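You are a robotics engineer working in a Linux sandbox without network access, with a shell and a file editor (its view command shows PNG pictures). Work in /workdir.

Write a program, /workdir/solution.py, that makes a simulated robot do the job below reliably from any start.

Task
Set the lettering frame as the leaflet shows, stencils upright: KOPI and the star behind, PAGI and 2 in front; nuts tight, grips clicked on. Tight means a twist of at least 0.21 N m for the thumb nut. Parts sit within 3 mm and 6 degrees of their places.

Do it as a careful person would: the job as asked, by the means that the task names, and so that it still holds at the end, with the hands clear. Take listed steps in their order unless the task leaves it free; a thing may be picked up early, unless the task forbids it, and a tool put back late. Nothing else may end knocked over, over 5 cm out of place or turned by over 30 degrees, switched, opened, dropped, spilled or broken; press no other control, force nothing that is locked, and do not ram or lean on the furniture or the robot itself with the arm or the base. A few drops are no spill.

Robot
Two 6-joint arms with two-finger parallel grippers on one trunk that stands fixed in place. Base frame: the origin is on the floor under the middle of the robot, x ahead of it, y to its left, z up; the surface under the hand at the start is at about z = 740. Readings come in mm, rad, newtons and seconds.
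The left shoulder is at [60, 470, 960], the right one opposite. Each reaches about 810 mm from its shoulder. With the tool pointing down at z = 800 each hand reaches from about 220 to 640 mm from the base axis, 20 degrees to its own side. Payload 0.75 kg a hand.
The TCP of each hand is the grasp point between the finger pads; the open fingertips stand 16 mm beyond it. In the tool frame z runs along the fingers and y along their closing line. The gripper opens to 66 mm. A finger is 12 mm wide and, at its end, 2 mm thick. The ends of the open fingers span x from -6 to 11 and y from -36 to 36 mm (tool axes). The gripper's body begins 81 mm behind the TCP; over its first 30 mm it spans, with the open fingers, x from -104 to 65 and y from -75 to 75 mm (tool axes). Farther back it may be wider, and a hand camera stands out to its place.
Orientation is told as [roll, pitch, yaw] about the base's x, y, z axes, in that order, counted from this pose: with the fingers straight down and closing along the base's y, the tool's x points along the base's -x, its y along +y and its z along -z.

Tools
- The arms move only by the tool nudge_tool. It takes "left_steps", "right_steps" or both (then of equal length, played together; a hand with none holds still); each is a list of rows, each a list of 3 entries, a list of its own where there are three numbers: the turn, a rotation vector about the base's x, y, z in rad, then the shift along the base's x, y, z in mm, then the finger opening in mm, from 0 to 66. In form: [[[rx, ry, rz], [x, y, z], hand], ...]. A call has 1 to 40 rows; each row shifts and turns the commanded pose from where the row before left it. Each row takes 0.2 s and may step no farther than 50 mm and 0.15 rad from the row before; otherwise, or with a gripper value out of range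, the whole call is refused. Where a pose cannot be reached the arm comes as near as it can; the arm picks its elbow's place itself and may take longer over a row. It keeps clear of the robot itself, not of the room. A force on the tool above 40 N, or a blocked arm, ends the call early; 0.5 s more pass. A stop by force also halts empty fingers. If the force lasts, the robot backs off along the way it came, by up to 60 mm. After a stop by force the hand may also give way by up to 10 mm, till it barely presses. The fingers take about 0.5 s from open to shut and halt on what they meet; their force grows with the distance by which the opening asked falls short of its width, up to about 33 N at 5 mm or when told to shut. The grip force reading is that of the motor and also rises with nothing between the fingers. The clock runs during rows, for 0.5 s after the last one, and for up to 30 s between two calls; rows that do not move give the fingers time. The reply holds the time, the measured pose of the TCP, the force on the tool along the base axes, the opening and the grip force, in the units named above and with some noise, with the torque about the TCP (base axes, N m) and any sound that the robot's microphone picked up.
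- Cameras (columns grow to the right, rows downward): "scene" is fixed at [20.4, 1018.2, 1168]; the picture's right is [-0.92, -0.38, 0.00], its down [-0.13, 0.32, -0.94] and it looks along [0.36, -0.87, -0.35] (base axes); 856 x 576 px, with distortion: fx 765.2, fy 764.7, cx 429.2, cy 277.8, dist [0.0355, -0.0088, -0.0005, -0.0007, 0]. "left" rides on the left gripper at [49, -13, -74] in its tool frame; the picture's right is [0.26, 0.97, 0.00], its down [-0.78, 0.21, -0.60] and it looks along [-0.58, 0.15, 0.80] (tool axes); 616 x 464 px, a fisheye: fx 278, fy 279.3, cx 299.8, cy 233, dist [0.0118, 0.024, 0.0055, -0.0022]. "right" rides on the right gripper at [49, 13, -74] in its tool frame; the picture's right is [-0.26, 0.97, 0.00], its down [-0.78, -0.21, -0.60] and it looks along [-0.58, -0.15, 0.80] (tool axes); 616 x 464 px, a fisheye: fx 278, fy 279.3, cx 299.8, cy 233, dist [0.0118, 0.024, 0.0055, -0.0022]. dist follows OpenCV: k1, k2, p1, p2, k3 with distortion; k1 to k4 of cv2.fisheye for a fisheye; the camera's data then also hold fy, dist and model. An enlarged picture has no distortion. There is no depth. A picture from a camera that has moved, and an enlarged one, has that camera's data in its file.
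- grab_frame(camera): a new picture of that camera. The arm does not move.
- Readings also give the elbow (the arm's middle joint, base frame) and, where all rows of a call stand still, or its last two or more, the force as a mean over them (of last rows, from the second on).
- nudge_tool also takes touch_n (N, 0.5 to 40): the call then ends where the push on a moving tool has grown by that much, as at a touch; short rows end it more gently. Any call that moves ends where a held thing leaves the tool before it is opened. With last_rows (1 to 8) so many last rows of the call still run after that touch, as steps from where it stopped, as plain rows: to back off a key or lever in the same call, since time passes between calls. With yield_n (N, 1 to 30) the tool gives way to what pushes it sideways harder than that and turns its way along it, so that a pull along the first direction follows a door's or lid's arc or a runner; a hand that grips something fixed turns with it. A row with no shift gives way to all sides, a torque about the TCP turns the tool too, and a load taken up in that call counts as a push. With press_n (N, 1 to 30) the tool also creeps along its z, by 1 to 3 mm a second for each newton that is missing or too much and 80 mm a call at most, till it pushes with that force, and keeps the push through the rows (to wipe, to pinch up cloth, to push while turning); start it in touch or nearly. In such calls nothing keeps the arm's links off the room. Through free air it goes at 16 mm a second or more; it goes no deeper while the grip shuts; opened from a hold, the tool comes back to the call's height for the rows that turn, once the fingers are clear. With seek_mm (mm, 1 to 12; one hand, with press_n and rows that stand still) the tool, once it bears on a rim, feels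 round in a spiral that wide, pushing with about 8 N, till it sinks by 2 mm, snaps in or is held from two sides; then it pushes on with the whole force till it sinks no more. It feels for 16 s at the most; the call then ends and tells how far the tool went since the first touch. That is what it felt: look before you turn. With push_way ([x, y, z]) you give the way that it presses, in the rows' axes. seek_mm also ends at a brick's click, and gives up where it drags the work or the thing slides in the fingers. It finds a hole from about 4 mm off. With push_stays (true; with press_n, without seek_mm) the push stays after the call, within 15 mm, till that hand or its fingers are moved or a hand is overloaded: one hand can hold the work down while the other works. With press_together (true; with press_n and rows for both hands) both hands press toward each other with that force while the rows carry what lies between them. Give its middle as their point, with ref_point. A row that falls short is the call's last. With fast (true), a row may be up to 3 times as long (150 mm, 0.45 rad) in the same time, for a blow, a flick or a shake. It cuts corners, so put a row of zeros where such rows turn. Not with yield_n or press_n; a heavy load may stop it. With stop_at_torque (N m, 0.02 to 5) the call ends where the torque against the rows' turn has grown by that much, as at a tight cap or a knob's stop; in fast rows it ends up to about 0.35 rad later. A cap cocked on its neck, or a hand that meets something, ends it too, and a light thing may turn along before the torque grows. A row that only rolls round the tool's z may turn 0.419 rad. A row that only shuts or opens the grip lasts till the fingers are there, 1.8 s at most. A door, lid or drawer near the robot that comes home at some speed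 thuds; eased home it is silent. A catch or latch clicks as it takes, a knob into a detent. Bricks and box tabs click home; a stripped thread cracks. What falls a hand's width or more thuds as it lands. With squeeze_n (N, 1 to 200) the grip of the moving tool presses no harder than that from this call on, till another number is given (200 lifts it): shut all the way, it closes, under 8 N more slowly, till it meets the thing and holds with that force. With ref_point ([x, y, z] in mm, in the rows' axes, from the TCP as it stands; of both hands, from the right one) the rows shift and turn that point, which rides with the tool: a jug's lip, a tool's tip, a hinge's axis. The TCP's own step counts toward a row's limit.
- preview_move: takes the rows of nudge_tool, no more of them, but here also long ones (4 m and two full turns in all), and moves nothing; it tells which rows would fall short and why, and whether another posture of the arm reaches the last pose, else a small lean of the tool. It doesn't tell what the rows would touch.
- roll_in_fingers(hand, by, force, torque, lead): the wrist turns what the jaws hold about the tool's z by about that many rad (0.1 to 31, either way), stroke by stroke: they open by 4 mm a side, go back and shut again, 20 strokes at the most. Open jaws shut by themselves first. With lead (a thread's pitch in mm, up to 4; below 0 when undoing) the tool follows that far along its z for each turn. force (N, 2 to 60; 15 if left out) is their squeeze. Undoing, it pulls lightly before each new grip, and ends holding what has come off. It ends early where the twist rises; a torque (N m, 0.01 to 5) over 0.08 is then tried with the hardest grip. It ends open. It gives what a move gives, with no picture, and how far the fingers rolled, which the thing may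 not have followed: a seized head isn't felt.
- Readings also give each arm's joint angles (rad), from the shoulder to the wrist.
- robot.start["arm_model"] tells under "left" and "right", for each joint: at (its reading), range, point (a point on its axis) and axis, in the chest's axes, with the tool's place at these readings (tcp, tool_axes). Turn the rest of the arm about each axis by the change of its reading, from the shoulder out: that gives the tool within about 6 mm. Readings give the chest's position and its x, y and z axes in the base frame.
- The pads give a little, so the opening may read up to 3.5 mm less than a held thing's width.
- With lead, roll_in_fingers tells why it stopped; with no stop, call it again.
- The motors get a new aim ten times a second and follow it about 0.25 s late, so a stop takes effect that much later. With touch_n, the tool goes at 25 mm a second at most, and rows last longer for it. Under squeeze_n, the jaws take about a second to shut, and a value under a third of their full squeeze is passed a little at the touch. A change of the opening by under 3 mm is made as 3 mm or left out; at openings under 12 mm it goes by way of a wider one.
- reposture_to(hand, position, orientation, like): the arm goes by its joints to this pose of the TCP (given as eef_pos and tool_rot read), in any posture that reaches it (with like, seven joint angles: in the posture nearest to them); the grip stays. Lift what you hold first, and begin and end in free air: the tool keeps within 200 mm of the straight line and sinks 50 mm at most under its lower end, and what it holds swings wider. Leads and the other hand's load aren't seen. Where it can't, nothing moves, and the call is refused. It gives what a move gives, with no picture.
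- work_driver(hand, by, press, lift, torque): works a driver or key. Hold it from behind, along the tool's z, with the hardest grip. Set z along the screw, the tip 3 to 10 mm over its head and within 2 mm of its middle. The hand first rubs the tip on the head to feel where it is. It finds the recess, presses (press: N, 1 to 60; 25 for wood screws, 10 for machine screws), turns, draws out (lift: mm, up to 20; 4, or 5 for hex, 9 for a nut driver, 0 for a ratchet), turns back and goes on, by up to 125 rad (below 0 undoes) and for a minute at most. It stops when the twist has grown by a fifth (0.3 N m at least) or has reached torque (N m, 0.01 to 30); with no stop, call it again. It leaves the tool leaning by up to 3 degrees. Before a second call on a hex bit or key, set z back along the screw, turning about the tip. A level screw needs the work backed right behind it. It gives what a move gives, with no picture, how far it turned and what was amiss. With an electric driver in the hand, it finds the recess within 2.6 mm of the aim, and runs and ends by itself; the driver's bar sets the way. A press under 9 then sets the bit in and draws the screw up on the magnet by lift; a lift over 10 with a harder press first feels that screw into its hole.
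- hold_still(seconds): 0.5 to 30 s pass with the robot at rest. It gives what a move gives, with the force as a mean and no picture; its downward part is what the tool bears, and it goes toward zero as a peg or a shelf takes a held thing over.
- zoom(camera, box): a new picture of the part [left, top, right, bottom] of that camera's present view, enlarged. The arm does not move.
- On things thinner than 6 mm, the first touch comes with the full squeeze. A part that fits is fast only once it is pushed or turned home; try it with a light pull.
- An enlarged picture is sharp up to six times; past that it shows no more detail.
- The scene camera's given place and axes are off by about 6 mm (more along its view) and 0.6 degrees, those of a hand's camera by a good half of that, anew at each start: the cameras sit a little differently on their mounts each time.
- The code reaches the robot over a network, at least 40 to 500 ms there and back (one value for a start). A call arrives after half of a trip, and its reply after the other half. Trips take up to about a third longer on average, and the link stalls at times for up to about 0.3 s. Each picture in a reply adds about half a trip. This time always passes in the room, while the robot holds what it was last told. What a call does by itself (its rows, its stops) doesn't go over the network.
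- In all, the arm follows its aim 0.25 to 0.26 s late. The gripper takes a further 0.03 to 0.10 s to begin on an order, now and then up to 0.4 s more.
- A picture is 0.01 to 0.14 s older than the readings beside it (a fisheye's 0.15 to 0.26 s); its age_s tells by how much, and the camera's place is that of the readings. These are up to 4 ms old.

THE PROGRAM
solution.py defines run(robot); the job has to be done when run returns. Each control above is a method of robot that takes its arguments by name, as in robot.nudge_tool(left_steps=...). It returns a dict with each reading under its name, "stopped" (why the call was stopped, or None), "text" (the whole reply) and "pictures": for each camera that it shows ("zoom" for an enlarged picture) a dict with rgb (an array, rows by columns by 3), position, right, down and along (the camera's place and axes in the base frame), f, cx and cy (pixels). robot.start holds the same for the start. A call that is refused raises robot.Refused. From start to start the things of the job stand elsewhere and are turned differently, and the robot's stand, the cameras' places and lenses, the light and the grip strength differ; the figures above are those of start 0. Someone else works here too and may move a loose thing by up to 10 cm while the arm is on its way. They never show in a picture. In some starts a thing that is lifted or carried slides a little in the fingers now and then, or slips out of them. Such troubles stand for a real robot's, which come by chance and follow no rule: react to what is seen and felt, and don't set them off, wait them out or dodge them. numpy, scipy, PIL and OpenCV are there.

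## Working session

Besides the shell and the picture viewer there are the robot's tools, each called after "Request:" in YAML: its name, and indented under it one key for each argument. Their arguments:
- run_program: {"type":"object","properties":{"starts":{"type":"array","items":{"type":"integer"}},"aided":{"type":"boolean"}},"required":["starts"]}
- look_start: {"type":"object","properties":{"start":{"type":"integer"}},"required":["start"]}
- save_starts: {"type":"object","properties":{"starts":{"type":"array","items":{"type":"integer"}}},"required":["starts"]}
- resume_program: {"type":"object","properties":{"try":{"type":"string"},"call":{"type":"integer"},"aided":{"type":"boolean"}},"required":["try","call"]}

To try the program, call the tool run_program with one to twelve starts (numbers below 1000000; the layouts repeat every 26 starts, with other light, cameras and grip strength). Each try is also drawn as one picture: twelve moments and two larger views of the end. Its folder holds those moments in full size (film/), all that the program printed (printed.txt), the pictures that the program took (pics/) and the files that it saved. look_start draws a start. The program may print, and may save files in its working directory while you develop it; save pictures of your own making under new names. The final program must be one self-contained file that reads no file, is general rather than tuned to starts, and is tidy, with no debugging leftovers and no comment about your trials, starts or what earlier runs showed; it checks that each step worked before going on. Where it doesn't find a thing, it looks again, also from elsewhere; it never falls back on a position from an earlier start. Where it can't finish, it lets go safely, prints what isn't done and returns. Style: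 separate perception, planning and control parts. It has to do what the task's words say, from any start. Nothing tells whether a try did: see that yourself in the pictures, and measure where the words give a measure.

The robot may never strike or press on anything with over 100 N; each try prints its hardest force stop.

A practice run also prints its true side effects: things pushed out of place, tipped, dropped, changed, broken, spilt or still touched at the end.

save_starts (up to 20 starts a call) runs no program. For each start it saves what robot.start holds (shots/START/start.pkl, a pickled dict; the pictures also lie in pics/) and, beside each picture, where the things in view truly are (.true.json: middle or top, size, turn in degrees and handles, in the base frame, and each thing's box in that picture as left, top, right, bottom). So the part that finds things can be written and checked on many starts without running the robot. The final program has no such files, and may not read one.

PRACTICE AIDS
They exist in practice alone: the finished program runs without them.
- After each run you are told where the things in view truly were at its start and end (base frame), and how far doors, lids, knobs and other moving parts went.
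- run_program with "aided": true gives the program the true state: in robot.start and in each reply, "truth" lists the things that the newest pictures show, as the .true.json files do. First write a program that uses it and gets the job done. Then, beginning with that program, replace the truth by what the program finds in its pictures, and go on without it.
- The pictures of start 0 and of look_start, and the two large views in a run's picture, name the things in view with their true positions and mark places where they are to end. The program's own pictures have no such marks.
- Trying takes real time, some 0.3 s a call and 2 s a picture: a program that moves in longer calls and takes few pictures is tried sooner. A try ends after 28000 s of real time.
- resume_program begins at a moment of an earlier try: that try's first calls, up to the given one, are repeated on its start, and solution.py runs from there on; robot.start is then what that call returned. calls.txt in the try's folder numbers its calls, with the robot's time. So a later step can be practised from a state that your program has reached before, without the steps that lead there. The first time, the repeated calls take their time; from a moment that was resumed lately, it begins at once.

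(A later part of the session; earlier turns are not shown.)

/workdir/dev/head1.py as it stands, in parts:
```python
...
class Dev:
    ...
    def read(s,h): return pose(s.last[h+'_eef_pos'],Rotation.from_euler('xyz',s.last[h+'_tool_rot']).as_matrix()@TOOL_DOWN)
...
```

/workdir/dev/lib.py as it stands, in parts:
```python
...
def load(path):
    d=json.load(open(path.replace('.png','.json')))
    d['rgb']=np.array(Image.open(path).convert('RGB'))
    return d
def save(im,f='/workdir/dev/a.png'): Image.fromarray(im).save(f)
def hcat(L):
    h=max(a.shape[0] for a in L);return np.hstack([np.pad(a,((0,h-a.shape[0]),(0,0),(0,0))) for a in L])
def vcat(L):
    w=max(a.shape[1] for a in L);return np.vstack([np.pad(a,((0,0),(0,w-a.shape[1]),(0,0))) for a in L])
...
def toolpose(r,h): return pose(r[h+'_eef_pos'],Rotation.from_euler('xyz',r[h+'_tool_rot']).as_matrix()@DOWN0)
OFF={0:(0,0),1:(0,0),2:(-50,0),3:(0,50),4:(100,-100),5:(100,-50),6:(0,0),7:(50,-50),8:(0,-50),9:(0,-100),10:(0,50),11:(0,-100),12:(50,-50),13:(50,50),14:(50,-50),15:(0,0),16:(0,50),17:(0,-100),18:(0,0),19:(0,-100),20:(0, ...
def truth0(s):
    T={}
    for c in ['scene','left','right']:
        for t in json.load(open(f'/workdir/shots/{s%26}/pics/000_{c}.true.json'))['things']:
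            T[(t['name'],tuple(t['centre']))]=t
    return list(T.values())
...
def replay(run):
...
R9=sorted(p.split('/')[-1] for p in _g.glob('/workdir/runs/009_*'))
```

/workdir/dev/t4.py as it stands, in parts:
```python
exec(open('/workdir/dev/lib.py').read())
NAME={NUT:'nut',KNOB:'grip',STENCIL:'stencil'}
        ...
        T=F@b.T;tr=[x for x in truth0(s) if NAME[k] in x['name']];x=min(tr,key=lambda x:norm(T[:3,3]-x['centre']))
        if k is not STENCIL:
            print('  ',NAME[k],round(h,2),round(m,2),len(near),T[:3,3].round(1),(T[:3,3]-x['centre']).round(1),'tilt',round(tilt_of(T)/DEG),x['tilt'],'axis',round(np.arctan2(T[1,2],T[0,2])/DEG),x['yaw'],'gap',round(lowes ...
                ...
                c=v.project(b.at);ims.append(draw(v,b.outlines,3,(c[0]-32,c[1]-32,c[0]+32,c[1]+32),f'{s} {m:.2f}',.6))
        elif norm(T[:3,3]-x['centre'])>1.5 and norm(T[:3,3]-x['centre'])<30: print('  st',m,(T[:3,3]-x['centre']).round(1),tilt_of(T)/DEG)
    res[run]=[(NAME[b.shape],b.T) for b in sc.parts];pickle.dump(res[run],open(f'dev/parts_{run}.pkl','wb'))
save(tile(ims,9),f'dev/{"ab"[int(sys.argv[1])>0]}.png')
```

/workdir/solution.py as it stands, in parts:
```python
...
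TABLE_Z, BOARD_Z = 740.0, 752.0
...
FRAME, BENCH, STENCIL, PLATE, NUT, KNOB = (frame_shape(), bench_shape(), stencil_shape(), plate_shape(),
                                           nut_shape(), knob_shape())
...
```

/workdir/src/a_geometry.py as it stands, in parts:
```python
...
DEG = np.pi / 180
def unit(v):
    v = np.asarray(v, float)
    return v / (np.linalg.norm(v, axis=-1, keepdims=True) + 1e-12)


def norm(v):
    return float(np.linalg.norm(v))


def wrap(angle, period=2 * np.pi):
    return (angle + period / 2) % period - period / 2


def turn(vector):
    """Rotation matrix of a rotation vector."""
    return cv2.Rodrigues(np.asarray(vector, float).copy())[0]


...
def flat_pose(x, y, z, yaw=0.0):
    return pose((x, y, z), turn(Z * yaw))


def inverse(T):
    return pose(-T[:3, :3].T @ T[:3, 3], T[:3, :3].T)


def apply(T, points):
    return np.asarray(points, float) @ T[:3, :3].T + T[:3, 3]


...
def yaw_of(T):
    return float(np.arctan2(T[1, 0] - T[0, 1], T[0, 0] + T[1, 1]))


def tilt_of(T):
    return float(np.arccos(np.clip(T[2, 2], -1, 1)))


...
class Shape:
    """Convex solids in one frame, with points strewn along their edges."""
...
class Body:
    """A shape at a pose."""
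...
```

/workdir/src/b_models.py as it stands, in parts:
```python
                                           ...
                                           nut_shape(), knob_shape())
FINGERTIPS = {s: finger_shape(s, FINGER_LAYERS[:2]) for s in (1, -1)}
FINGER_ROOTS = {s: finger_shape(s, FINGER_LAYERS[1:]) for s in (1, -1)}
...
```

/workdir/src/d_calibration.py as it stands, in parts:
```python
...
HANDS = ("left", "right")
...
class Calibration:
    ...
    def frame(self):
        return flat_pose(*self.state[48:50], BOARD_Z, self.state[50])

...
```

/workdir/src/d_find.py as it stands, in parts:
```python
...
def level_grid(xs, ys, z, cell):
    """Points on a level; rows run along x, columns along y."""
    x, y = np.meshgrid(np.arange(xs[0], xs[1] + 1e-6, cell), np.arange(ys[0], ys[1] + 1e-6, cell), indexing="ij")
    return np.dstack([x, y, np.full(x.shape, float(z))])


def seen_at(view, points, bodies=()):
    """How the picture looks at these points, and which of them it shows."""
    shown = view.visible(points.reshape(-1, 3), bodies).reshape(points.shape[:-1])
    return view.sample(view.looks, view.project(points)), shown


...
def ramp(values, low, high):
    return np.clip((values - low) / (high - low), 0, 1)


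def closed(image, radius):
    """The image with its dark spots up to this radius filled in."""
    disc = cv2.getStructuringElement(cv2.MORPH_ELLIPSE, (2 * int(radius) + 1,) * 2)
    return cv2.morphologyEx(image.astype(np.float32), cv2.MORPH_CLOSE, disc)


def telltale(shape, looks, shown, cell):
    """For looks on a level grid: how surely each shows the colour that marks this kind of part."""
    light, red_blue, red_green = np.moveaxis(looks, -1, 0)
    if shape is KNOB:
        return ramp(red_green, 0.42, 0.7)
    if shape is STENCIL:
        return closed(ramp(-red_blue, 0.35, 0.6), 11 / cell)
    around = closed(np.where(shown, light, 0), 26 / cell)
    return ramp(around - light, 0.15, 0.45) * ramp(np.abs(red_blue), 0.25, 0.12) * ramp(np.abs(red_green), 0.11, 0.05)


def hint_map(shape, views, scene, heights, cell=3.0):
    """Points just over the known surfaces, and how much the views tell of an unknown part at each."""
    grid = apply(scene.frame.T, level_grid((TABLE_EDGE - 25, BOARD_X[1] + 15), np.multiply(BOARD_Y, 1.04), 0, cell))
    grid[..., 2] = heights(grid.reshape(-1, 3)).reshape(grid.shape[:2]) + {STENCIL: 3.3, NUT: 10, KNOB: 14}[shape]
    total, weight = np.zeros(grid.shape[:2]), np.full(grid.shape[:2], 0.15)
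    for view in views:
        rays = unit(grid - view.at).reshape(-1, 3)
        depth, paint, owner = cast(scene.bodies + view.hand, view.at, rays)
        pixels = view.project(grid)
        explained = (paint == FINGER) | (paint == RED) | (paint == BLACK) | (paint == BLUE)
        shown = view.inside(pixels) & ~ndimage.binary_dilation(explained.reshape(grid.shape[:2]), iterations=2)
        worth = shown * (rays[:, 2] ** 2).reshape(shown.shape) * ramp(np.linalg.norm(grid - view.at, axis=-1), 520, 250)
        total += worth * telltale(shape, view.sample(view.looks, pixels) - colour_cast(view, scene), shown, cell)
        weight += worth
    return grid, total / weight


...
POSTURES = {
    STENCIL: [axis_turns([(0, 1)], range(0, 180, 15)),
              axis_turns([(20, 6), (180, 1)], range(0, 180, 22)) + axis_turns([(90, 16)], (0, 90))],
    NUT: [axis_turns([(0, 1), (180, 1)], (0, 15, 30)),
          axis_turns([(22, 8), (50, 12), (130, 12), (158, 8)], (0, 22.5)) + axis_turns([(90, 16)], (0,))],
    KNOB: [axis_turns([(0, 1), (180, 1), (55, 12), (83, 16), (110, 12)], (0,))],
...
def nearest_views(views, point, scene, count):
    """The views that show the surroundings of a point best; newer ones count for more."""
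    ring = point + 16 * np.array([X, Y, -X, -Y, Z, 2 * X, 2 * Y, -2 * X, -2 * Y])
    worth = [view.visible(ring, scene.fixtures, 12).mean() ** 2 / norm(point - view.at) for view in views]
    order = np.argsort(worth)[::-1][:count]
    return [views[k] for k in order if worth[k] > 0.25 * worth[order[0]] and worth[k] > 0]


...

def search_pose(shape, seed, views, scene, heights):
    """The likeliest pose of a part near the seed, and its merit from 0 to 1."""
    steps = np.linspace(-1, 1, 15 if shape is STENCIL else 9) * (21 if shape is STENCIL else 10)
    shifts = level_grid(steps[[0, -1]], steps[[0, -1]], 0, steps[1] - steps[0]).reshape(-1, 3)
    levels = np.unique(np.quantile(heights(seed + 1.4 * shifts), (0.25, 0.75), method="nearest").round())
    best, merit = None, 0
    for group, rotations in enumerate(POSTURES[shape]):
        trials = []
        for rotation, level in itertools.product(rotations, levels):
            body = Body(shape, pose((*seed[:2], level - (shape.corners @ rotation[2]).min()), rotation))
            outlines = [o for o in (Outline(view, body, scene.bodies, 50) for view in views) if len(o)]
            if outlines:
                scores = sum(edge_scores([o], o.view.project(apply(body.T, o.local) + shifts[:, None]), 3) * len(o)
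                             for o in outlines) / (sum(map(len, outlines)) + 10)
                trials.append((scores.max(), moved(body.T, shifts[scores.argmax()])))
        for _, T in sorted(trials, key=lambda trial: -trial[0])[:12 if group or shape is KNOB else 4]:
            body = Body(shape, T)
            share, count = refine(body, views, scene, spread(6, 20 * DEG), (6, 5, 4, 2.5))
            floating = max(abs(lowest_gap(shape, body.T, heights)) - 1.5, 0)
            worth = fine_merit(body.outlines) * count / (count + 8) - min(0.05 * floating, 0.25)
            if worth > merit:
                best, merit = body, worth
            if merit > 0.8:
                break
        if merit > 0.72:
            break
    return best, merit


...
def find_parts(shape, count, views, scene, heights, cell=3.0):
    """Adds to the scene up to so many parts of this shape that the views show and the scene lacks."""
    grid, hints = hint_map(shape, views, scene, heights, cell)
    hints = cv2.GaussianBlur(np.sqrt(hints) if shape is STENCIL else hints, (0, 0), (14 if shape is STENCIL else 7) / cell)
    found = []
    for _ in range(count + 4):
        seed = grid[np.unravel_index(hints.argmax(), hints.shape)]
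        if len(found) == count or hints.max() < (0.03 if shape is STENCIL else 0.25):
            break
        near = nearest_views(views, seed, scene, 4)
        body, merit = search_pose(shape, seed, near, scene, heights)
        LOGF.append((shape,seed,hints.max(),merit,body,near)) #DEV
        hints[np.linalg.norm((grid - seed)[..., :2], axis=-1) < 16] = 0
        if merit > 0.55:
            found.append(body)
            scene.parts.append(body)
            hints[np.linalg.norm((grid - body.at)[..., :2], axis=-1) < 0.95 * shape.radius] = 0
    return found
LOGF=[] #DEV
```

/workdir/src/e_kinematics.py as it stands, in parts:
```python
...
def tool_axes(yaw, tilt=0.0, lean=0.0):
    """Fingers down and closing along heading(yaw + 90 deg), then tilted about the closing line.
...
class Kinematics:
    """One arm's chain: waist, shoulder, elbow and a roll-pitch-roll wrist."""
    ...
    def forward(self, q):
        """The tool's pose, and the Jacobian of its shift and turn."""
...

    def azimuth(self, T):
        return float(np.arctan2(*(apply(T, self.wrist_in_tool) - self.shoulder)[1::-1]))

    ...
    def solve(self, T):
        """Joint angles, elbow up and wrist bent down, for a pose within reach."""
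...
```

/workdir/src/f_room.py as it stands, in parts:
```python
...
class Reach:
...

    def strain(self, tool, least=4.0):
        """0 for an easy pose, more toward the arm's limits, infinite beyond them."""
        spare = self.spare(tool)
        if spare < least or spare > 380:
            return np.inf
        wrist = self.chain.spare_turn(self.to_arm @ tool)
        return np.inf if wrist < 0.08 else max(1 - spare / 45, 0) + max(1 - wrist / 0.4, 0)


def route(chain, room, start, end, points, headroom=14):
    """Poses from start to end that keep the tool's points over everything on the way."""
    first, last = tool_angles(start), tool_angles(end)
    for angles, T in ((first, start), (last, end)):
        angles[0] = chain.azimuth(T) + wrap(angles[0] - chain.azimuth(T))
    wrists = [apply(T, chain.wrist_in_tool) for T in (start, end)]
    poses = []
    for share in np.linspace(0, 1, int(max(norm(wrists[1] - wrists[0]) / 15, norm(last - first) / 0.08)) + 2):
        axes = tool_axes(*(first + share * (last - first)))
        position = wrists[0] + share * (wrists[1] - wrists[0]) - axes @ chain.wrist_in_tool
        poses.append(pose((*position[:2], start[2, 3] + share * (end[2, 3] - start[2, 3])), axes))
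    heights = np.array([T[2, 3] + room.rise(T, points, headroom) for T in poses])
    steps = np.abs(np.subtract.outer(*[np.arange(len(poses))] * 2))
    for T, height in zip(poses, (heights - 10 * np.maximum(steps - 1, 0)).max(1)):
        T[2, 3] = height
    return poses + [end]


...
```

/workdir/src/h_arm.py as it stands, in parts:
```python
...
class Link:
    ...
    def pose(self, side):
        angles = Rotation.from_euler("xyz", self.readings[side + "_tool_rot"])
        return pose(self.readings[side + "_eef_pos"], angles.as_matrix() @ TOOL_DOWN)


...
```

```bash
cd /workdir && python3 - <<'E'
s=open('src/d_find.py').read()
s=s.replace('''    steps = np.linspace(-1, 1, 15 if shape is STENCIL else 9) * (21 if shape is STENCIL else 10)
    shifts = level_grid(steps[[0, -1]], steps[[0, -1]], 0, steps[1] - steps[0]).reshape(-1, 3)
    levels = np.unique(np.quantile(heights(seed + 1.4 * shifts), (0.25, 0.75), method="nearest").round())
    best, merit = None, 0
    for group, rotations in enumerate(POSTURES[shape]):
        trials = []
        for rotation, level in itertools.product(rotations, levels):
            body = Body(shape, pose((*seed[:2], level - (shape.corners @ rotation[2]).min()), rotation))
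''','''    shifts = level_grid((-10, 10), (-10, 10), 0, 2.5).reshape(-1, 3)
    levels = np.unique(np.quantile(heights(seed + shifts * shape.radius / 12), (0.25, 0.85), method="nearest").round())
    seeds = [rim_centre(np.r_[seed[:2], level + 16], views) if shape is STENCIL else seed for level in levels]
    best, merit = None, 0
    for group, rotations in enumerate(POSTURES[shape]):
        trials = []
        for rotation, (level, seed) in itertools.product(rotations, zip(levels, seeds)):
            body = Body(shape, pose((*seed[:2], level - (shape.corners @ rotation[2]).min()), rotation))
''')
s=s.replace('''def search_pose(''','''def rim_centre(seed, views, cell=1.5):
    """The middle of the pale rim of a stencil near the seed, at the seed's level."""
    grid = level_grid((-66, 66), (-66, 66), 0, cell)
    ridges, weight = 0, 0.3
    for view in views:
        looks, shown = seen_at(view, seed + grid)
        pale = looks[..., 0] - np.abs(looks[..., 1] - np.median(looks[..., 1]) + 0.3)
        ridges, weight = ridges + shown * ramp(pale + closed(-pale, 5 / cell), 0.05, 0.3), weight + shown
    scores = 0
    for yaw in np.arange(0, 180, 10) * DEG:
        outside = (np.abs(grid[20:-20, 20:-20] @ turn(Z * yaw))[..., :2] - (23.75, 17.75)).max(-1)
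        ring = (np.abs(outside) < 2.5).astype(np.float32)
        scores = np.maximum(scores, cv2.filter2D((ridges / weight).astype(np.float32), -1, ring / ring.sum()))
    scores *= np.linalg.norm(grid, axis=-1) < 32
    return seed + grid[np.unravel_index(scores.argmax(), scores.shape)]


def search_pose(''')
s=s.replace("hints = cv2.GaussianBlur(np.sqrt(hints) if shape is STENCIL else hints, (0, 0), (14 if shape is STENCIL else 7) / cell)","hints = cv2.GaussianBlur(hints, (0, 0), (10 if shape is STENCIL else 7) / cell)")
s=s.replace("        return closed(ramp(-red_blue, 0.35, 0.6), 11 / cell)","        return ramp(-red_blue, 0.35, 0.6)")
open('src/d_find.py','w').write(s)
E
sed -i 's/        if k is not STENCIL:/        if k is not STENCIL and (m<.7 and m>.3):/; s/        elif norm(T/        elif k is STENCIL and norm(T/' dev/t4.py
(python3 dev/t4.py 0 1 2 3 > /tmp/o1 &  python3 dev/t4.py 4 5 6 7 > /tmp/o2; wait); cat /tmp/o1 /tmp/o2
```

```text
009_start28
4.2 6.1 8.2  stencil merits [0.88, 0.86, 0.86, 0.8, 0.78, 0.84, 0.87, 0.86, 0.79, 0.83, 0.81, 0.86]
  st 0.8045184856585075 [-0.4  0.8 -1.8] 1.6447916133941725
009_start30
4.2 6.3 8.0  stencil merits [0.88, 0.87, 0.83, 0.81, 0.81, 0.81, 0.85, 0.81, 0.83, 0.78, 0.81, 0.79]
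   grip 0.66 0.6 3 [425.5 200.6 764.9] [-51.5  50.6  -0.1] tilt 82 83 axis 29 -2.0 gap -0.5
009_start36
7.5 9.3 14.2  stencil merits [0.83, 0.86, 0.79, 0.8, 0.81, 0.8, 0.84, 0.78, 0.79, 0.8, 0.81, 0.59]
  st 0.585006906494458 [ 1.8 -2.  -3.1] 1.7241475804258721
   nut 0.77 0.69 4 [281.5 304.1 754.7] [-0.5 -0.9  0.7] tilt 94 90 axis 177 -89.0 gap -0.5
009_start39
4.7 6.7 9.1  stencil merits [0.81, 0.74, 0.8, 0.8, 0.81, 0.79, 0.79, 0.79, 0.76, 0.8, 0.77, 0.75]
  st 0.7432333901115097 [ 1.  -0.7 -1.3] 0.8715633049622181
009_start45
10.5 12.6 16.0  stencil merits [0.85, 0.72, 0.85, 0.82, 0.79, 0.81, 0.7, 0.71, 0.8, 0.8, 0.73, 0.81]
009_start46
4.1 6.2 12.1  stencil merits [0.82, 0.86, 0.81, 0.81, 0.79, 0.84, 0.81, 0.81, 0.79, 0.8, 0.8, 0.83]
   nut 0.81 0.68 4 [339.1  31.5 760.1] [0.1 0.5 0.1] tilt 0 0 axis -93 170.0 gap -0.0
009_start47
3.4 6.1 8.7  stencil merits [0.84, 0.84, 0.8, 0.84, 0.84, 0.8, 0.83, 0.8, 0.78, 0.8, 0.8, 0.79]
009_start50
3.0 4.5 7.2  stencil merits [0.88, 0.87, 0.84, 0.85, 0.77, 0.84, 0.87, 0.82, 0.81, 0.84, 0.79, 0.83]
   grip 0.89 0.69 4 [401.1 176.4 765.8] [-18.9 118.4   0.8] tilt 82 83 axis -172 -34.0 gap 0.2
   nut 0.67 0.62 4 [342.6 278.7 752.3] [-1.4 -0.3 -0.7] tilt 56 58 axis 142 39.0 gap -0.8
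   nut 0.62 0.57 2 [341.8  82.8 750.6] [-0.2 -0.2  0.6] tilt 19 20 axis 165 146.0 gap 0.1
```

```bash
cd /workdir && cat >> src/d_find.py <<'E'


def floor_picture(body, views):
    """A stencil's floor as the views show it: 1 in the letter, 0 beside it; and how well each cell was seen."""
    points = apply(body.T, level_grid((19.5, -19.5), (13.5, -13.5), -5, -1.5))
    total, weight = 0, 1e-6
    for view in views:
        looks, shown = seen_at(view, points, [Body(STENCIL_WALLS, body.T)])
        worth = shown * (150 / norm(view.at - body.at)) ** 2 * (unit(view.at - body.at) @ body.T[:3, 2]) ** 2
        if shown.sum() > 30:
            blue = np.quantile(looks[shown][:, 1], 0.1)
            total, weight = total + worth * ramp(looks[..., 1] - blue, 0.25, 0.85), weight + worth
    return total / weight, weight
E
python3 - <<'E'
s=open('/workdir/src/d_find.py').read()
s=s.replace("x, y = np.meshgrid(np.arange(xs[0], xs[1] + 1e-6, cell), np.arange(ys[0], ys[1] + 1e-6, cell), indexing=\"ij\")","x, y = np.meshgrid(*(np.arange(first, last + 1e-6 * cell, cell) for first, last in (xs, ys)), indexing=\"ij\")")
open('/workdir/src/d_find.py','w').write(s)
s=open('/workdir/src/b_models.py').read()
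s=s.replace("FINGERTIPS = {","STENCIL_WALLS = Shape(STENCIL.solids[1:])\nFINGERTIPS = {")
open('/workdir/src/b_models.py','w').write(s)
E
cat > dev/t8.py <<'E'
exec(open('/workdir/dev/lib.py').read())
rows=[];DB={}
for run in R9:
    cal,sc,si,V=replay(run);s=int(run.split('start')[1]);ox,oy=OFF[s%26]
    F=flat_pose(501+ox,160+oy,752)@inverse(sc.frame.T);row=[]
    tr=[x for x in truth0(s) if 'stencil' in x['name']]
    for n,T in pickle.load(open(f'dev/parts_{run}.pkl','rb')):
        if n!='stencil': continue
        G=F@T;x=min(tr,key=lambda x:norm(G[:3,3]-x['centre']));name=x['name'] if norm(G[:3,3]-x['centre'])<6 else '?'
        if tilt_of(T)>1: T=T@pose(rotation=turn(X*np.pi));G=F@T;name+='!'
        if name!='?' and abs(wrap(yaw_of(G)-(x['yaw']+90)*DEG))>1.5: T=T@flat_pose(0,0,0,np.pi)
        b=Body(STENCIL,T);im,w=floor_picture(b,nearest_views(V,b.at,sc,4))
        DB.setdefault(name,[]).append((im,w))
        a=cv2.resize(np.dstack([im*255,im*255,np.where(w<1e-3,255,im*255)]).astype(np.uint8),None,fx=4,fy=4,interpolation=0);a=np.pad(a,((14,2),(2,2),(0,0)));cv2.putText(a,name.replace('letter ','').replace('number ','').replace(' stencil',''),(2,11),0,.4,(255,255,0));row.append((name,a))
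    rows.append(hcat([a for n,a in sorted(row,key=lambda r:r[0])]))
save(vcat(rows));pickle.dump(DB,open('dev/letters.pkl','wb'))
E
python3 dev/t8.py
```

```text
(no output)
```

View /workdir/dev/a.png

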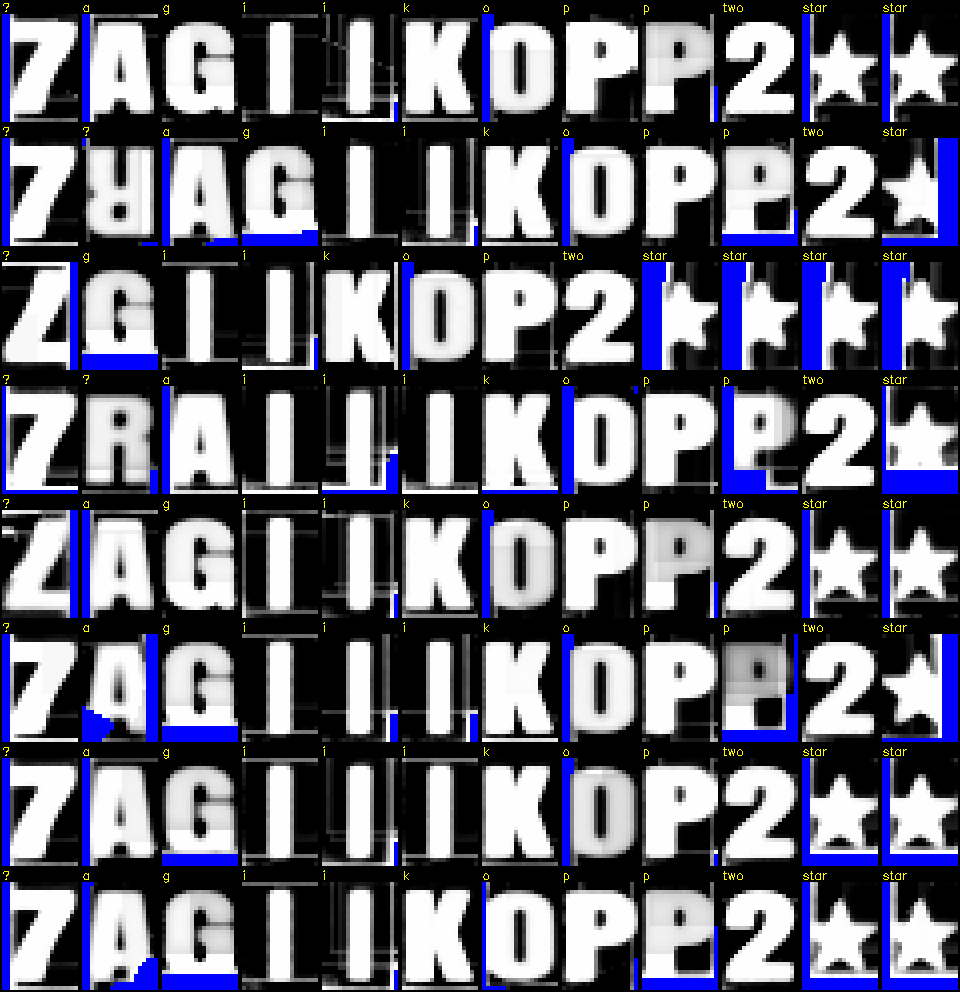

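```bash
cd /workdir && python3 - <<'E'
s=open('/workdir/src/d_find.py').read()
s=s.replace('''        if merit > 0.55:
''','''        if merit > 0.55 and all(norm(body.at - part.at) > 0.8 * shape.radius for part in scene.parts):
''')
s=s.replace("for _ in range(count + 4):","for _ in range(count + 6):")
s=s.replace('''        worth = shown * (150''','''        shown = ndimage.binary_erosion(shown, border_value=1)
        worth = shown * (150''')
s=s.replace("level_grid((19.5, -19.5), (13.5, -13.5), -5, -1.5)","level_grid((18, -18), (13.5, -13.5), -5, -1.5)")
s=s.replace('''        if len(found) == count or hints.max() < (0.03 if shape is STENCIL else 0.25):
            break
''','''        if len(found) == count or hints.max() < (0.03 if shape is STENCIL else 0.25):
            break
''')
s=s.replace('''            hints[np.linalg.norm((grid - body.at)[..., :2], axis=-1) < 0.95 * shape.radius] = 0
''','''            hints[np.linalg.norm((grid - body.at)[..., :2], axis=-1) < 1.1 * shape.radius] = 0
''')
s=s.replace('''    grid[..., 2] = heights(grid.reshape(-1, 3)).reshape(grid.shape[:2]) + {STENCIL: 3.3, NUT: 10, KNOB: 14}[shape]
''','''    ground = heights(grid.reshape(-1, 3)).reshape(grid.shape[:2])
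    grid[..., 2] = np.maximum(ground + {STENCIL: 3.3, NUT: 10, KNOB: 14}[shape], BOARD_Z)
''')
open('/workdir/src/d_find.py','w').write(s)
E
(python3 dev/t4.py 0 1 2 3 > /tmp/o1 &  python3 dev/t4.py 4 5 6 7 > /tmp/o2; wait); cat /tmp/o1 /tmp/o2 | grep -v "^   \(nut\|grip\)"; python3 dev/t8.py
```

```text
009_start28
3.6 5.7 7.6  stencil merits [0.88, 0.86, 0.86, 0.8, 0.78, 0.84, 0.87, 0.86, 0.79, 0.83, 0.81, 0.81]
  st 0.8045184856585075 [-0.4  0.8 -1.8] 1.6447916133941725
009_start30
4.5 6.9 9.0  stencil merits [0.88, 0.87, 0.83, 0.81, 0.81, 0.81, 0.85, 0.81, 0.83, 0.78, 0.81, 0.79]
009_start36
4.0 5.9 10.2  stencil merits [0.83, 0.86, 0.8, 0.8, 0.79, 0.84, 0.78, 0.79, 0.81, 0.79, 0.81, 0.77]
009_start39
4.5 7.4 10.5  stencil merits [0.81, 0.74, 0.8, 0.8, 0.81, 0.79, 0.79, 0.79, 0.76, 0.8, 0.77, 0.79]
  st 0.7432333901115097 [ 1.  -0.7 -1.3] 0.8715633049622181
009_start45
10.2 12.2 15.5  stencil merits [0.85, 0.72, 0.85, 0.82, 0.79, 0.81, 0.7, 0.71, 0.8, 0.8, 0.81, 0.76]
009_start46
4.1 5.9 11.2  stencil merits [0.82, 0.86, 0.81, 0.81, 0.79, 0.84, 0.81, 0.81, 0.79, 0.8, 0.76, 0.8]
009_start47
4.1 7.0 10.9  stencil merits [0.84, 0.84, 0.8, 0.84, 0.84, 0.8, 0.83, 0.8, 0.78, 0.8, 0.79, 0.74]
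009_start50
3.1 5.1 8.6  stencil merits [0.88, 0.87, 0.84, 0.85, 0.77, 0.84, 0.87, 0.82, 0.81, 0.84, 0.79, 0.78]
```

View /workdir/dev/a.png

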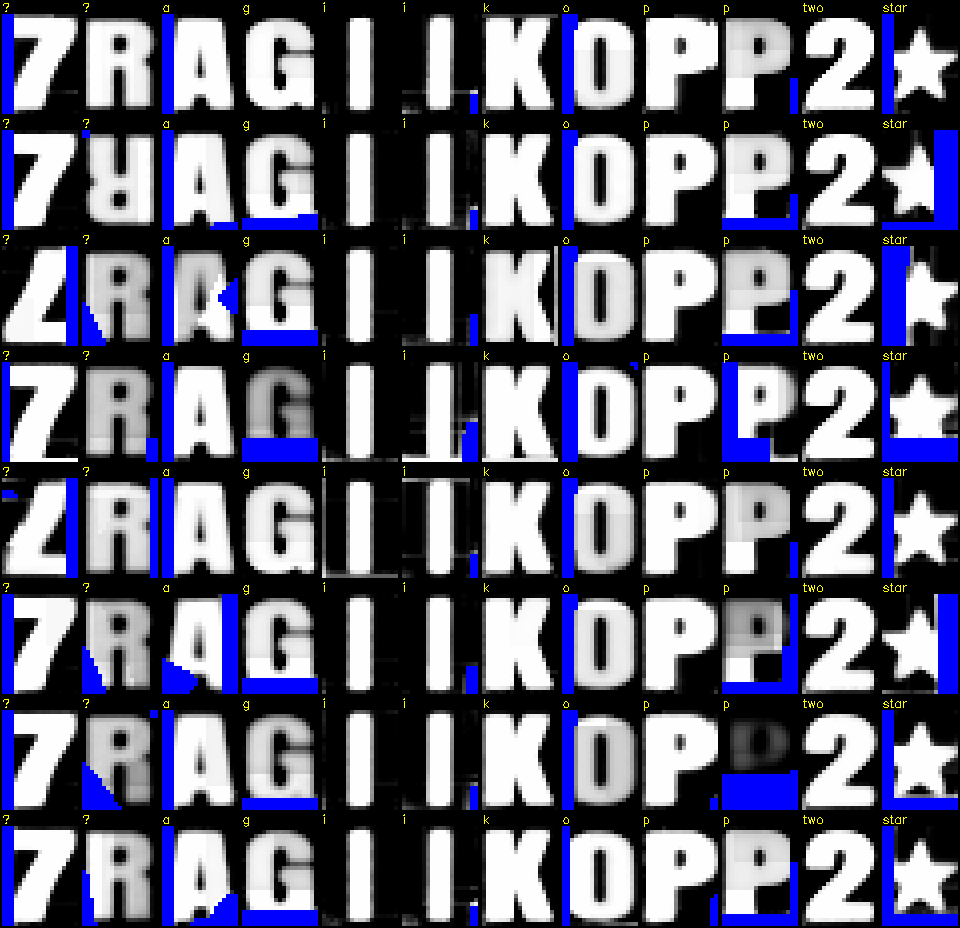

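```bash
cd /workdir && cat > dev/t9.py <<'E'
exec(open('/workdir/dev/lib.py').read())
DB=pickle.load(open('dev/letters.pkl','rb'))
q=DB.pop('?');ref={'7':q[0],'R':q[1]}
print(DB.keys())
def nc(a,b):
    w=np.minimum(a[1],.3)*np.minimum(b[1],.3);x=a[0]-np.average(a[0],weights=w);y=b[0]-np.average(b[0],weights=w);return (w*x*y).sum()/np.sqrt((w*x*x).sum()*(w*y*y).sum())
q0=sorted(q[:2],key=lambda e:e[0][14:,12:].mean());ref={'7':q0[0],'R':q0[1]}
for k in ref: DB[k]=[]
for e in q:
    c=[(nc(f,ref[k]),k,f) for k in ref for f in (e,(e[0][::-1,::-1],e[1][::-1,::-1]))];_,k,f=max(c,key=lambda t:t[0]);DB[k].append(f)
N={'letter k stencil':'K','letter o stencil':'O','letter p stencil':'P','letter i stencil':'I','star stencil':'*','letter a stencil':'A','letter g stencil':'G','number two stencil':'2','R':'R','7':'7'}
G={}
for k,n in N.items():
    L=[(np.clip(a/np.quantile(a[w>.01],.85 if n not in 'I*' else .93),0,1),np.minimum(w,.5)) for a,w in DB[k]]
    m=sum(a*w for a,w in L)/sum(w for a,w in L);W=sum(w for a,w in L)
    if n in 'O*A': m=(m*W+(m*W)[:,::-1])/(W+W[:,::-1])
    if n in 'OI': print(n,[(np.round([18-1.5*np.average(np.arange(25),weights=a[:,7:12].sum(1))],2)[0]) for a,w in L if w[:,7:12].min()>.01])
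    G[n]=cv2.blur(m,(2,2))[::2,1::2] if 0 else cv2.GaussianBlur(m,(3,3),.6)[::2,1::2]
for r in range(13): print(' '.join(''.join('.+#'[int(v>.3)+int(v>.68)] for v in G[n][r]) for n in G))
E
python3 dev/t9.py
```

```text
dict_keys(['letter i stencil', 'star stencil', 'letter p stencil', 'number two stencil', 'letter k stencil', 'letter g stencil', 'letter a stencil', 'letter o stencil'])
O [np.float64(0.36), np.float64(0.35), np.float64(0.17), np.float64(-0.13), np.float64(0.18), np.float64(0.18), np.float64(0.14), np.float64(-0.39)]
I [np.float64(-0.01), np.float64(0.4), np.float64(0.02), np.float64(0.01), np.float64(0.08), np.float64(0.03), np.float64(0.04), np.float64(-0.34), np.float64(-0.23), np.float64(0.52), np.float64(-0.01), np.float64(0.03), np.float64(0.11), np.float64(0.05), np.float64(0.25), np.float64(0.32)]
.++...++. ......... ......... ...+++... ......... ......... ......... ....+.... ......... .++++++++
###+.###. .+#####+. #######+. ...###... ......... ..#####.. .+####+.. .+#####+. +######+. .########
########. +#######+ ########+ ...###... ....#.... .+#####+. +#######. +#######+ +#######. .########
#######+. +###.###+ ####+#### ...###... ...+#+... .+#####+. +###.###+ ####+#### +###.+##+ ....####+
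#######.. ####.#### ####.#### ...###... ...###... .#######. ###+.+#+. ####.#### +##+.+##. ....####.
#######.. ####.#### ######### ...###... ######### .###+###. ###+.+++. ++++.###+ +#######. ...####+.
#######.. ####.#### ########+ ...###... +#######+ .###+###. ###++###+ ....####. +######+. ..+####..
#######.. ####.#### ######+.. ...###... .+#####+. .###.###. ###+.###+ ...####.. +###.###. ..####+..
#######+. ####.#### ####..... ...###... ..#####.. .#######. ###+.+##+ .+####... +##+.###. .+####...
########. +###.###+ ####..... ...###... .+##+##+. +#######+ ####.#### .####+... +##+.###. .####+...
####+###. +#######+ ####..... ...###... .+#...#+. +###+###+ +######## ######### +##+.###. .####....
####.###+ .+#####+. ####..... ...###... ......... +##+.+##+ .+####+## ######### +##+.+#+. .####....
+++...++. ......... .++...... ...+++... ......... .+.....+. ......... ++++++++. ......... .#+++....
```

```bash
cd /workdir && cat dev/exp1.py dev/head1.py | head -50; cat dev/lag.py; ls runs/008_start0 runs/007_start4
```

```text
def run(robot):
    x=Dev(robot)
    pl=[t for t in robot.start['truth'] if t['name']=='clamp plate'][0]['centre'];ox,oy=pl[0]-471,pl[1]-485
    x.go('right',pose((330,-380,1000),tool_axes(0)))
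    h='left';k=x.k[h]
    for n,(p,tilt) in enumerate((((400,250,870),0),((500,90,870),0),((560,20,880),30*DEG))):
        az=np.arctan2(*(np.array(p)-k.shoulder)[1::-1]);T=pose(p,tool_axes(az,tilt))
        x.go(h,T,30);LOG[-1]['tag']=('arrive',n)
        x.last=robot.hold_still(seconds=3);LOG.append(dict(h=h,cmd=T,tag=('hold',n),read={k:v for k,v in x.last.items() if k!='pictures'}))
        q0=k.solve(T);base=k.forward(q0)[0];st=np.array([2,-4,5,4,4,4])*1e-3
        for m in list(range(1,8))+list(range(6,-8,-1))+list(range(-6,8)):
            x.go(h,moved(T,gap(k.forward(q0+st*m)[0],base)),30,still=0);LOG[-1]['tag']=('step',n,m)
        x.last=robot.hold_still(seconds=5);LOG.append(dict(h=h,cmd=x.cmd[h],tag=('hold',n),read={k:v for k,v in x.last.items() if k!='pictures'}))
    x.save()
import pickle
LOG=[]
class Dev:
    def __init__(s,robot):
        s.r=robot;st=dict(robot.start);s.last=st;s.st=st
        s.k={h:Kinematics(st['arm_model'][h],np.array(st['chest position'])) for h in ('left','right')}
        s.cmd={h:s.read(h) for h in s.k}
    def read(s,h): return pose(s.last[h+'_eef_pos'],Rotation.from_euler('xyz',s.last[h+'_tool_rot']).as_matrix()@TOOL_DOWN)
    def go(s,h,T,o=66,v=40,still=1,**kw):
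        g=gap(T,s.cmd[h]);n=int(max(norm(g[:3])/v,norm(g[3:])/.14))+1
        rows=[[list(g[3:]/n),list(g[:3]/n),o]]*n+[[[0,0,0],[0,0,0],o]]*still
        r=s.r.nudge_tool(**{h+'_steps':rows},**kw)
        s.cmd[h]=T;s.last=r
        LOG.append(dict(h=h,cmd=T,read={k:v for k,v in r.items() if k!='pictures'}))
        if r['stopped']: print(r['stopped'])
        return r
    def pic(s,h,box=None):
        r=s.r.grab_frame(camera=h) if box is None else s.r.zoom(camera=h,box=[int(b) for b in box])
        p=list(r['pictures'].values())[0]
        LOG.append(dict(h=h,pic=p,cmd=s.cmd.get(h),read={k:v for k,v in s.last.items() if k!='pictures'}))
    def save(s): pickle.dump(LOG,open('log.pkl','wb'))
exec(open('/workdir/dev/lib.py').read())
for run,s in (('008_start0',0),('008_start7',7)):
    st=pickle.load(open(f'shots/{s%26}/start.pkl','rb'))
    h='left'
    k=Kinematics(st['arm_model'][h],np.array(st['chest position']))
    E=[e for e in pickle.load(open(f'runs/{run}/log.pkl','rb')) if e['h']==h]
    for e in E:
        qc=k.solve(e['cmd']);qr=k.solve(toolpose(e['read'],h))
        if e['tag'][0]=='arrive': q0=qr;c0=qc;p0=toolpose(e['read'],h)
        if s==7 and e['tag'][1]!=1 : continue
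        if s==0 and e['tag'][1]==2 : continue
        print(str(e['tag']).ljust(16),'c',((qc-c0)*1e3).round(0)[:3],'q',((qr-q0)*1e3).round(1),gap(toolpose(e['read'],h),p0)[:3].round(1),e['read'][h+'_contact_force'])
runs/007_start4:
calls.txt
film
film.png
log.pkl
pics
printed.txt
solution.py

runs/008_start0:
calls.txt
film
film.png
log.pkl
pics
printed.txt
solution.py
```

```bash
cd /workdir && cat > dev/lag2.py <<'E'
exec(open('/workdir/dev/lib.py').read())
for run,s,n in (('008_start0',0,1),('008_start7',7,2)):
    st=pickle.load(open(f'shots/{s%26}/start.pkl','rb'));h='left'
    k=Kinematics(st['arm_model'][h],np.array(st['chest position']))
    E=[e for e in pickle.load(open(f'runs/{run}/log.pkl','rb')) if e['h']==h and e['tag'][1]==n]
    for e in E[:26]:
        qc=k.solve(e['cmd']);qr=k.solve(toolpose(e['read'],h))
        if e['tag'][0]=='arrive': q0=qr;c0=qc
        print(str(e['tag'][-1]).ljust(3),'q',' '.join('%5.1f'%v for v in (qr-q0)*1e3),' err',' '.join('%5.1f'%v for v in (qc-qr)*1e3))
E
python3 dev/lag2.py
```

```text
1   q   0.0   0.0   0.0   0.0   0.0   0.0  err   8.1   0.4   7.2 -19.0  -5.6   4.9
1   q  -0.0  -1.1   2.4   0.0  -1.3  -0.0  err   8.1   1.4   4.8 -19.0  -4.3   4.9
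1   q   0.7  -3.1  19.8  -0.0  -4.7   1.6  err   9.4  -0.5  -7.6 -15.0   3.0   7.3
2   q   3.0  -1.6  10.3   2.0  14.2   7.3  err   9.0  -6.0   6.9 -13.1 -11.8   5.6
3   q   7.0  -4.3  23.0   2.1   9.2   9.1  err   7.1  -7.3  -0.8  -9.1  -2.8   7.7
4   q   7.1  -4.9  29.1  10.2   9.6  11.1  err   9.0 -10.7  -1.9 -13.2   0.8   9.8
5   q   9.4  -4.6  43.2  13.4  10.0  13.4  err   8.6 -15.1 -11.0 -12.4   4.3  11.5
6   q  10.9  -5.8  45.1  17.0  12.9  23.9  err   9.1 -17.8  -7.9 -12.0   5.4   5.0
7   q  14.7  -6.4  47.4  17.3  18.0  27.9  err   7.3 -21.3  -5.2  -8.4   4.3   5.0
6   q  14.9  -1.8  24.5  17.3  34.4  28.6  err   5.2 -21.9  12.7 -12.3 -16.0   0.3
5   q  14.6  -4.2  29.2  17.7  23.3  21.0  err   3.4 -15.4   3.0 -16.8  -9.0   3.9
4   q  13.1  -3.3  27.8  18.5  21.1  15.4  err   2.9 -12.3  -0.6 -21.5 -10.7   5.5
3   q  12.0  -4.2  29.6  13.3   6.2  13.9  err   2.0  -7.5  -7.4 -20.3   0.2   3.0
2   q  10.4  -2.3  25.6  10.2   8.4  11.4  err   1.7  -5.4  -8.4 -21.2  -6.1   1.5
1   q  10.1  -1.7  18.1   0.1  10.4   9.3  err  -0.0  -2.0  -5.9 -15.1 -12.0  -0.4
0   q   6.6   1.1  11.8  -1.0   2.9   4.7  err   1.4  -0.8  -4.6 -18.0  -8.6   0.2
-1  q   3.5   1.2  19.7  -3.0 -16.9   0.3  err   2.6   3.2 -17.5 -20.0   7.3   0.6
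-2  q   2.0   2.9  14.0  -8.0 -14.8 -10.0  err   2.1   5.5 -16.8 -19.0   1.2   6.8
-3  q  -0.1  13.4  -5.1 -14.0  -8.3 -13.8  err   2.2  -1.0  -2.7 -17.0  -9.3   6.7
-4  q  -2.1  12.1  -2.5 -16.8 -19.6 -15.6  err   2.1   4.3 -10.3 -18.2  -2.0   4.5
-5  q  -4.3  23.4 -17.2 -20.8 -14.3 -18.7  err   2.4  -3.1  -0.6 -18.2 -11.3   3.6
-6  q  -7.1  18.8  -7.5 -21.5 -28.5 -21.5  err   3.2   5.6 -15.3 -21.5  -1.2   2.4
-7  q  -6.7  31.8 -27.7 -27.5 -21.4 -22.7  err   0.8  -3.4  -0.1 -19.5 -12.3  -0.4
-6  q  -6.8  30.1 -24.1 -27.5 -23.3 -22.9  err   2.9  -5.7   1.3 -15.5  -6.3   3.8
-5  q  -7.0  25.1  -9.4 -27.6 -30.0 -21.0  err   5.1  -4.8  -8.4 -11.4   4.4   5.9
-4  q  -7.5  29.2 -17.5 -20.9 -14.8 -21.9  err   7.5 -12.9   4.7 -14.1  -6.8  10.8
2   q   0.0   0.0   0.0   0.0   0.0   0.0  err   7.9  -9.4 -12.1 -26.8 -15.3  20.7
2   q   0.0  -0.1  -0.2  -0.0   0.3   0.0  err   7.9  -9.3 -12.0 -26.8 -15.6  20.7
1   q   0.2   1.3  -1.4   3.7  -1.8  -0.3  err   9.6 -14.7  -5.7 -26.5  -9.5  25.0
2   q   4.2   2.3   0.9   3.9   0.8   4.9  err   7.7 -19.7  -3.0 -22.7  -8.1  23.7
3   q   5.2  -0.1  16.3  10.5  -4.3   4.4  err   8.6 -21.3 -13.4 -25.3   1.0  28.3
4   q   7.4  -3.2  17.3  10.6  -2.3   8.2  err   8.4 -22.2  -9.4 -21.4   3.0  28.5
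5   q  10.0  -2.5  15.9  11.5  11.9  20.3  err   7.9 -26.9  -3.0 -18.3  -7.3  20.4
6   q  11.7 -10.3  28.8  23.7  10.4  21.8  err   8.1 -23.1 -10.9 -26.5  -1.7  22.8
7   q  12.8 -14.7  34.7  24.8  15.6  26.1  err   9.1 -22.7 -11.8 -23.5  -2.9  22.6
6   q  12.3 -14.5  34.1  27.4  12.0  23.9  err   7.5 -18.9 -16.3 -30.2  -3.3  20.8
5   q  12.0 -13.6  24.7  18.9  12.8  24.0  err   5.9 -15.8 -11.8 -25.7  -8.1  16.7
4   q  10.7 -14.3  11.8  19.1  11.0  10.9  err   5.2 -11.1  -3.9 -29.9 -10.3  25.8
3   q   8.8 -15.1  11.8  16.6   7.8  12.4  err   5.0  -6.3  -9.0 -31.3 -11.1  20.3
2   q   6.6 -15.6  19.1   9.9 -12.8   9.2  err   5.3  -1.8 -21.3 -28.7   5.5  19.5
1   q   6.1 -15.2   7.8   3.7  -8.9   9.1  err   3.8   1.7 -15.0 -26.5  -2.4  15.6
0   q   3.6 -15.2   6.7   3.8 -14.5  -3.8  err   4.2   5.8 -18.9 -30.6  -0.9  24.5
-1  q   1.0 -13.2   0.8   0.5 -18.5  -5.9  err   4.9   7.8 -17.9 -31.3  -0.8  22.6
-2  q   1.5 -11.9  -1.4  -9.2 -21.7  -5.6  err   2.4  10.5 -20.7 -25.6  -1.6  18.3
-3  q  -2.3  -8.2  -6.6  -7.5 -20.2 -10.7  err   4.1  10.8 -20.5 -31.3  -7.1  19.4
-4  q  -4.0  -3.6 -15.9 -12.2 -29.7 -12.7  err   3.9  10.1 -16.2 -30.6  -1.6  17.4
-5  q  -6.2   1.6 -21.5 -14.3 -30.5 -25.3  err   4.1   8.9 -15.6 -32.5  -4.9  26.0
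-6  q  -9.9   8.7 -30.3 -15.0 -29.7 -28.9  err   5.8   5.9 -11.8 -35.8  -9.6  25.6
-7  q -11.2   8.2 -29.5 -28.4 -35.9 -30.9  err   5.0  10.3 -17.6 -26.4  -7.4  23.6
-6  q -10.4  10.1 -29.3 -24.1 -33.7 -29.7  err   6.3   4.4 -12.8 -26.7  -5.6  26.4
-5  q -10.6   9.0 -19.9 -18.4 -38.8 -30.9  err   8.5   1.5 -17.2 -28.4   3.4  31.6
-4  q  -7.6  10.3 -15.0 -17.0 -37.6 -19.0  err   7.5  -3.7 -17.1 -25.8   6.3  23.7
```

```bash
cd /workdir && python3 - <<'E'
s=open('src/e_kinematics.py').read()
a=s.index("    def azimuth(self, T):")
s=s[:a]+'''    def wrist(self, T):
        """From the shoulder to the wrist, for one tool pose or an array of them."""
        return T[..., :3, :3] @ self.wrist_in_tool + T[..., :3, 3] - self.shoulder

    def azimuth(self, T):
        offset = self.wrist(T)
        return np.arctan2(offset[..., 1], offset[..., 0])

    def spare_reach(self, T, errors):
        """How much farther out, level, the wrist could go from this pose, given the joints' errors."""
        x, y, z = np.moveaxis(self.wrist(T), -1, 0)
        lowest = self.limits[1, 1] + errors[1] + self.shoulder_zero
        bend = self.limits[2, 0] + errors[2] + self.elbow_zero
        longest = norm((self.upper + self.fore * np.cos(bend), self.fore * np.sin(bend)))
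        drop = self.upper * np.cos(lowest) - z
        farthest = np.where(drop > -self.fore * np.cos(lowest + bend),
                            self.upper * np.sin(lowest) + np.sqrt(np.maximum(self.fore ** 2 - drop ** 2, 0)),
                            np.sqrt(np.maximum(longest ** 2 - z ** 2, 0)))
        return farthest - np.hypot(x, y)

    def solve(self, T):
        """Joint angles, elbow up and wrist bent down, for a pose within reach (or an array of poses)."""
        offset, azimuth = self.wrist(T), self.azimuth(T)
        span = np.linalg.norm(offset, axis=-1)
        bend = np.arccos(np.clip((span ** 2 - self.upper ** 2 - self.fore ** 2) / (2 * self.upper * self.fore), -1, 1))
        rise = (np.arccos(offset[..., 2] / span)
                - np.arctan2(self.fore * np.sin(bend), self.upper + self.fore * np.cos(bend)))
        cos, sin, slope = np.cos(azimuth)[..., None], np.sin(azimuth)[..., None], (rise + bend)[..., None]
        # The tool's axes, as seen from the forearm.
        outward, across = cos * T[..., 0, :3] + sin * T[..., 1, :3], cos * T[..., 1, :3] - sin * T[..., 0, :3]
        along = np.sin(slope) * outward + np.cos(slope) * T[..., 2, :3]
        under = np.cos(slope) * outward - np.sin(slope) * T[..., 2, :3]
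        hand = np.sign(self.axes[0, 2])
        return np.stack([hand * wrap(azimuth - self.waist_zero), rise - self.shoulder_zero, bend - self.elbow_zero,
                         hand * np.arctan2(across[..., 2], under[..., 2]), np.arccos(np.clip(along[..., 2], -1, 1)),
                         hand * np.arctan2(along[..., 1], -along[..., 0])], -1)

    def spare_turn(self, T):
        """The least room that the wrist's joints have left, its stretched pose counting as a limit."""
        twist, pitch, roll = np.moveaxis(self.solve(T)[..., 3:], -1, 0)
        return np.minimum.reduce([1.75 - np.abs(twist), self.limits[4, 1] - pitch, pitch - 0.2,
                                  self.limits[5, 1] - np.abs(roll)])
'''
open('src/e_kinematics.py','w').write(s)
s=open('src/f_room.py').read()
a=s.index("    def strain(self");b=s.index("def route(")
s=s[:a]+'''    def strain(self, tool, least=4.0):
        """0 for an easy pose, more toward the arm's limits, infinite beyond them; also for arrays of poses."""
        spare, wrist = self.spare(tool), self.chain.spare_turn(self.to_arm @ tool)
        return np.where((spare < least) | (spare > 380) | (wrist < 0.08), np.inf,
                        np.maximum(1 - spare / 45, 0) + np.maximum(1 - wrist / 0.4, 0))


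'''+s[b:]
open('src/f_room.py','w').write(s)
E
cat > /tmp/t.py <<'E'
exec(open('/workdir/dev/lib.py').read())
st=pickle.load(open('shots/0/start.pkl','rb'))
for h in HANDS:
    k=Kinematics(st['arm_model'][h],np.array(st['chest position']));print(k.limits.T,k.wrist_in_tool,k.upper,k.fore)
    rng=np.random.default_rng(0);Q=np.array([.6,.7,1.,0,1.1,0])+rng.uniform(-1,1,(5,6))*[.5,.3,.3,1,.6,3]
    T=np.array([k.forward(q)[0] for q in Q]);print(abs(k.solve(T)-Q).max(0),k.solve(T[0])-Q[0])
    for t in (0,15,30,45,55): print(t,[round(float(500+k.spare_reach(pose(k.shoulder*(1,1,0)+(500,0,z),tool_axes(0,t*DEG)),np.zeros(6)))) for z in (770,800,840,880)],end=' ')
E
python3 /tmp/t.py
```

```text
[[-3.05 -1.82  0.03 -3.05 -1.83 -3.05]
 [ 3.05  1.22  3.11  3.05  2.2   3.05]] [  -0.05   -0.06 -199.83] 305.8636297437145 300.01643288326727
[0. 0. 0. 0. 0. 0.] [-0.  0.  0. -0.  0.  0.]
0 [600, 602, 600, 593] 15 [651, 654, 653, 646] 30 [695, 700, 702, 699] 45 [728, 736, 743, 743] 55 [740, 752, 761, 766] [[-3.05 -1.82  0.03 -3.05 -1.83 -3.05]
 [ 3.05  1.22  3.11  3.05  2.2   3.05]] [  -0.07   -0.   -199.73] 305.87574274531795 299.97279876682154
[0. 0. 0. 0. 0. 0.] [ 0. -0. -0. -0.  0.  0.]
0 [600, 602, 600, 593] 15 [651, 654, 653, 646] 30 [695, 700, 702, 698] 45 [728, 736, 742, 743] 55 [740, 751, 761, 766] 
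```

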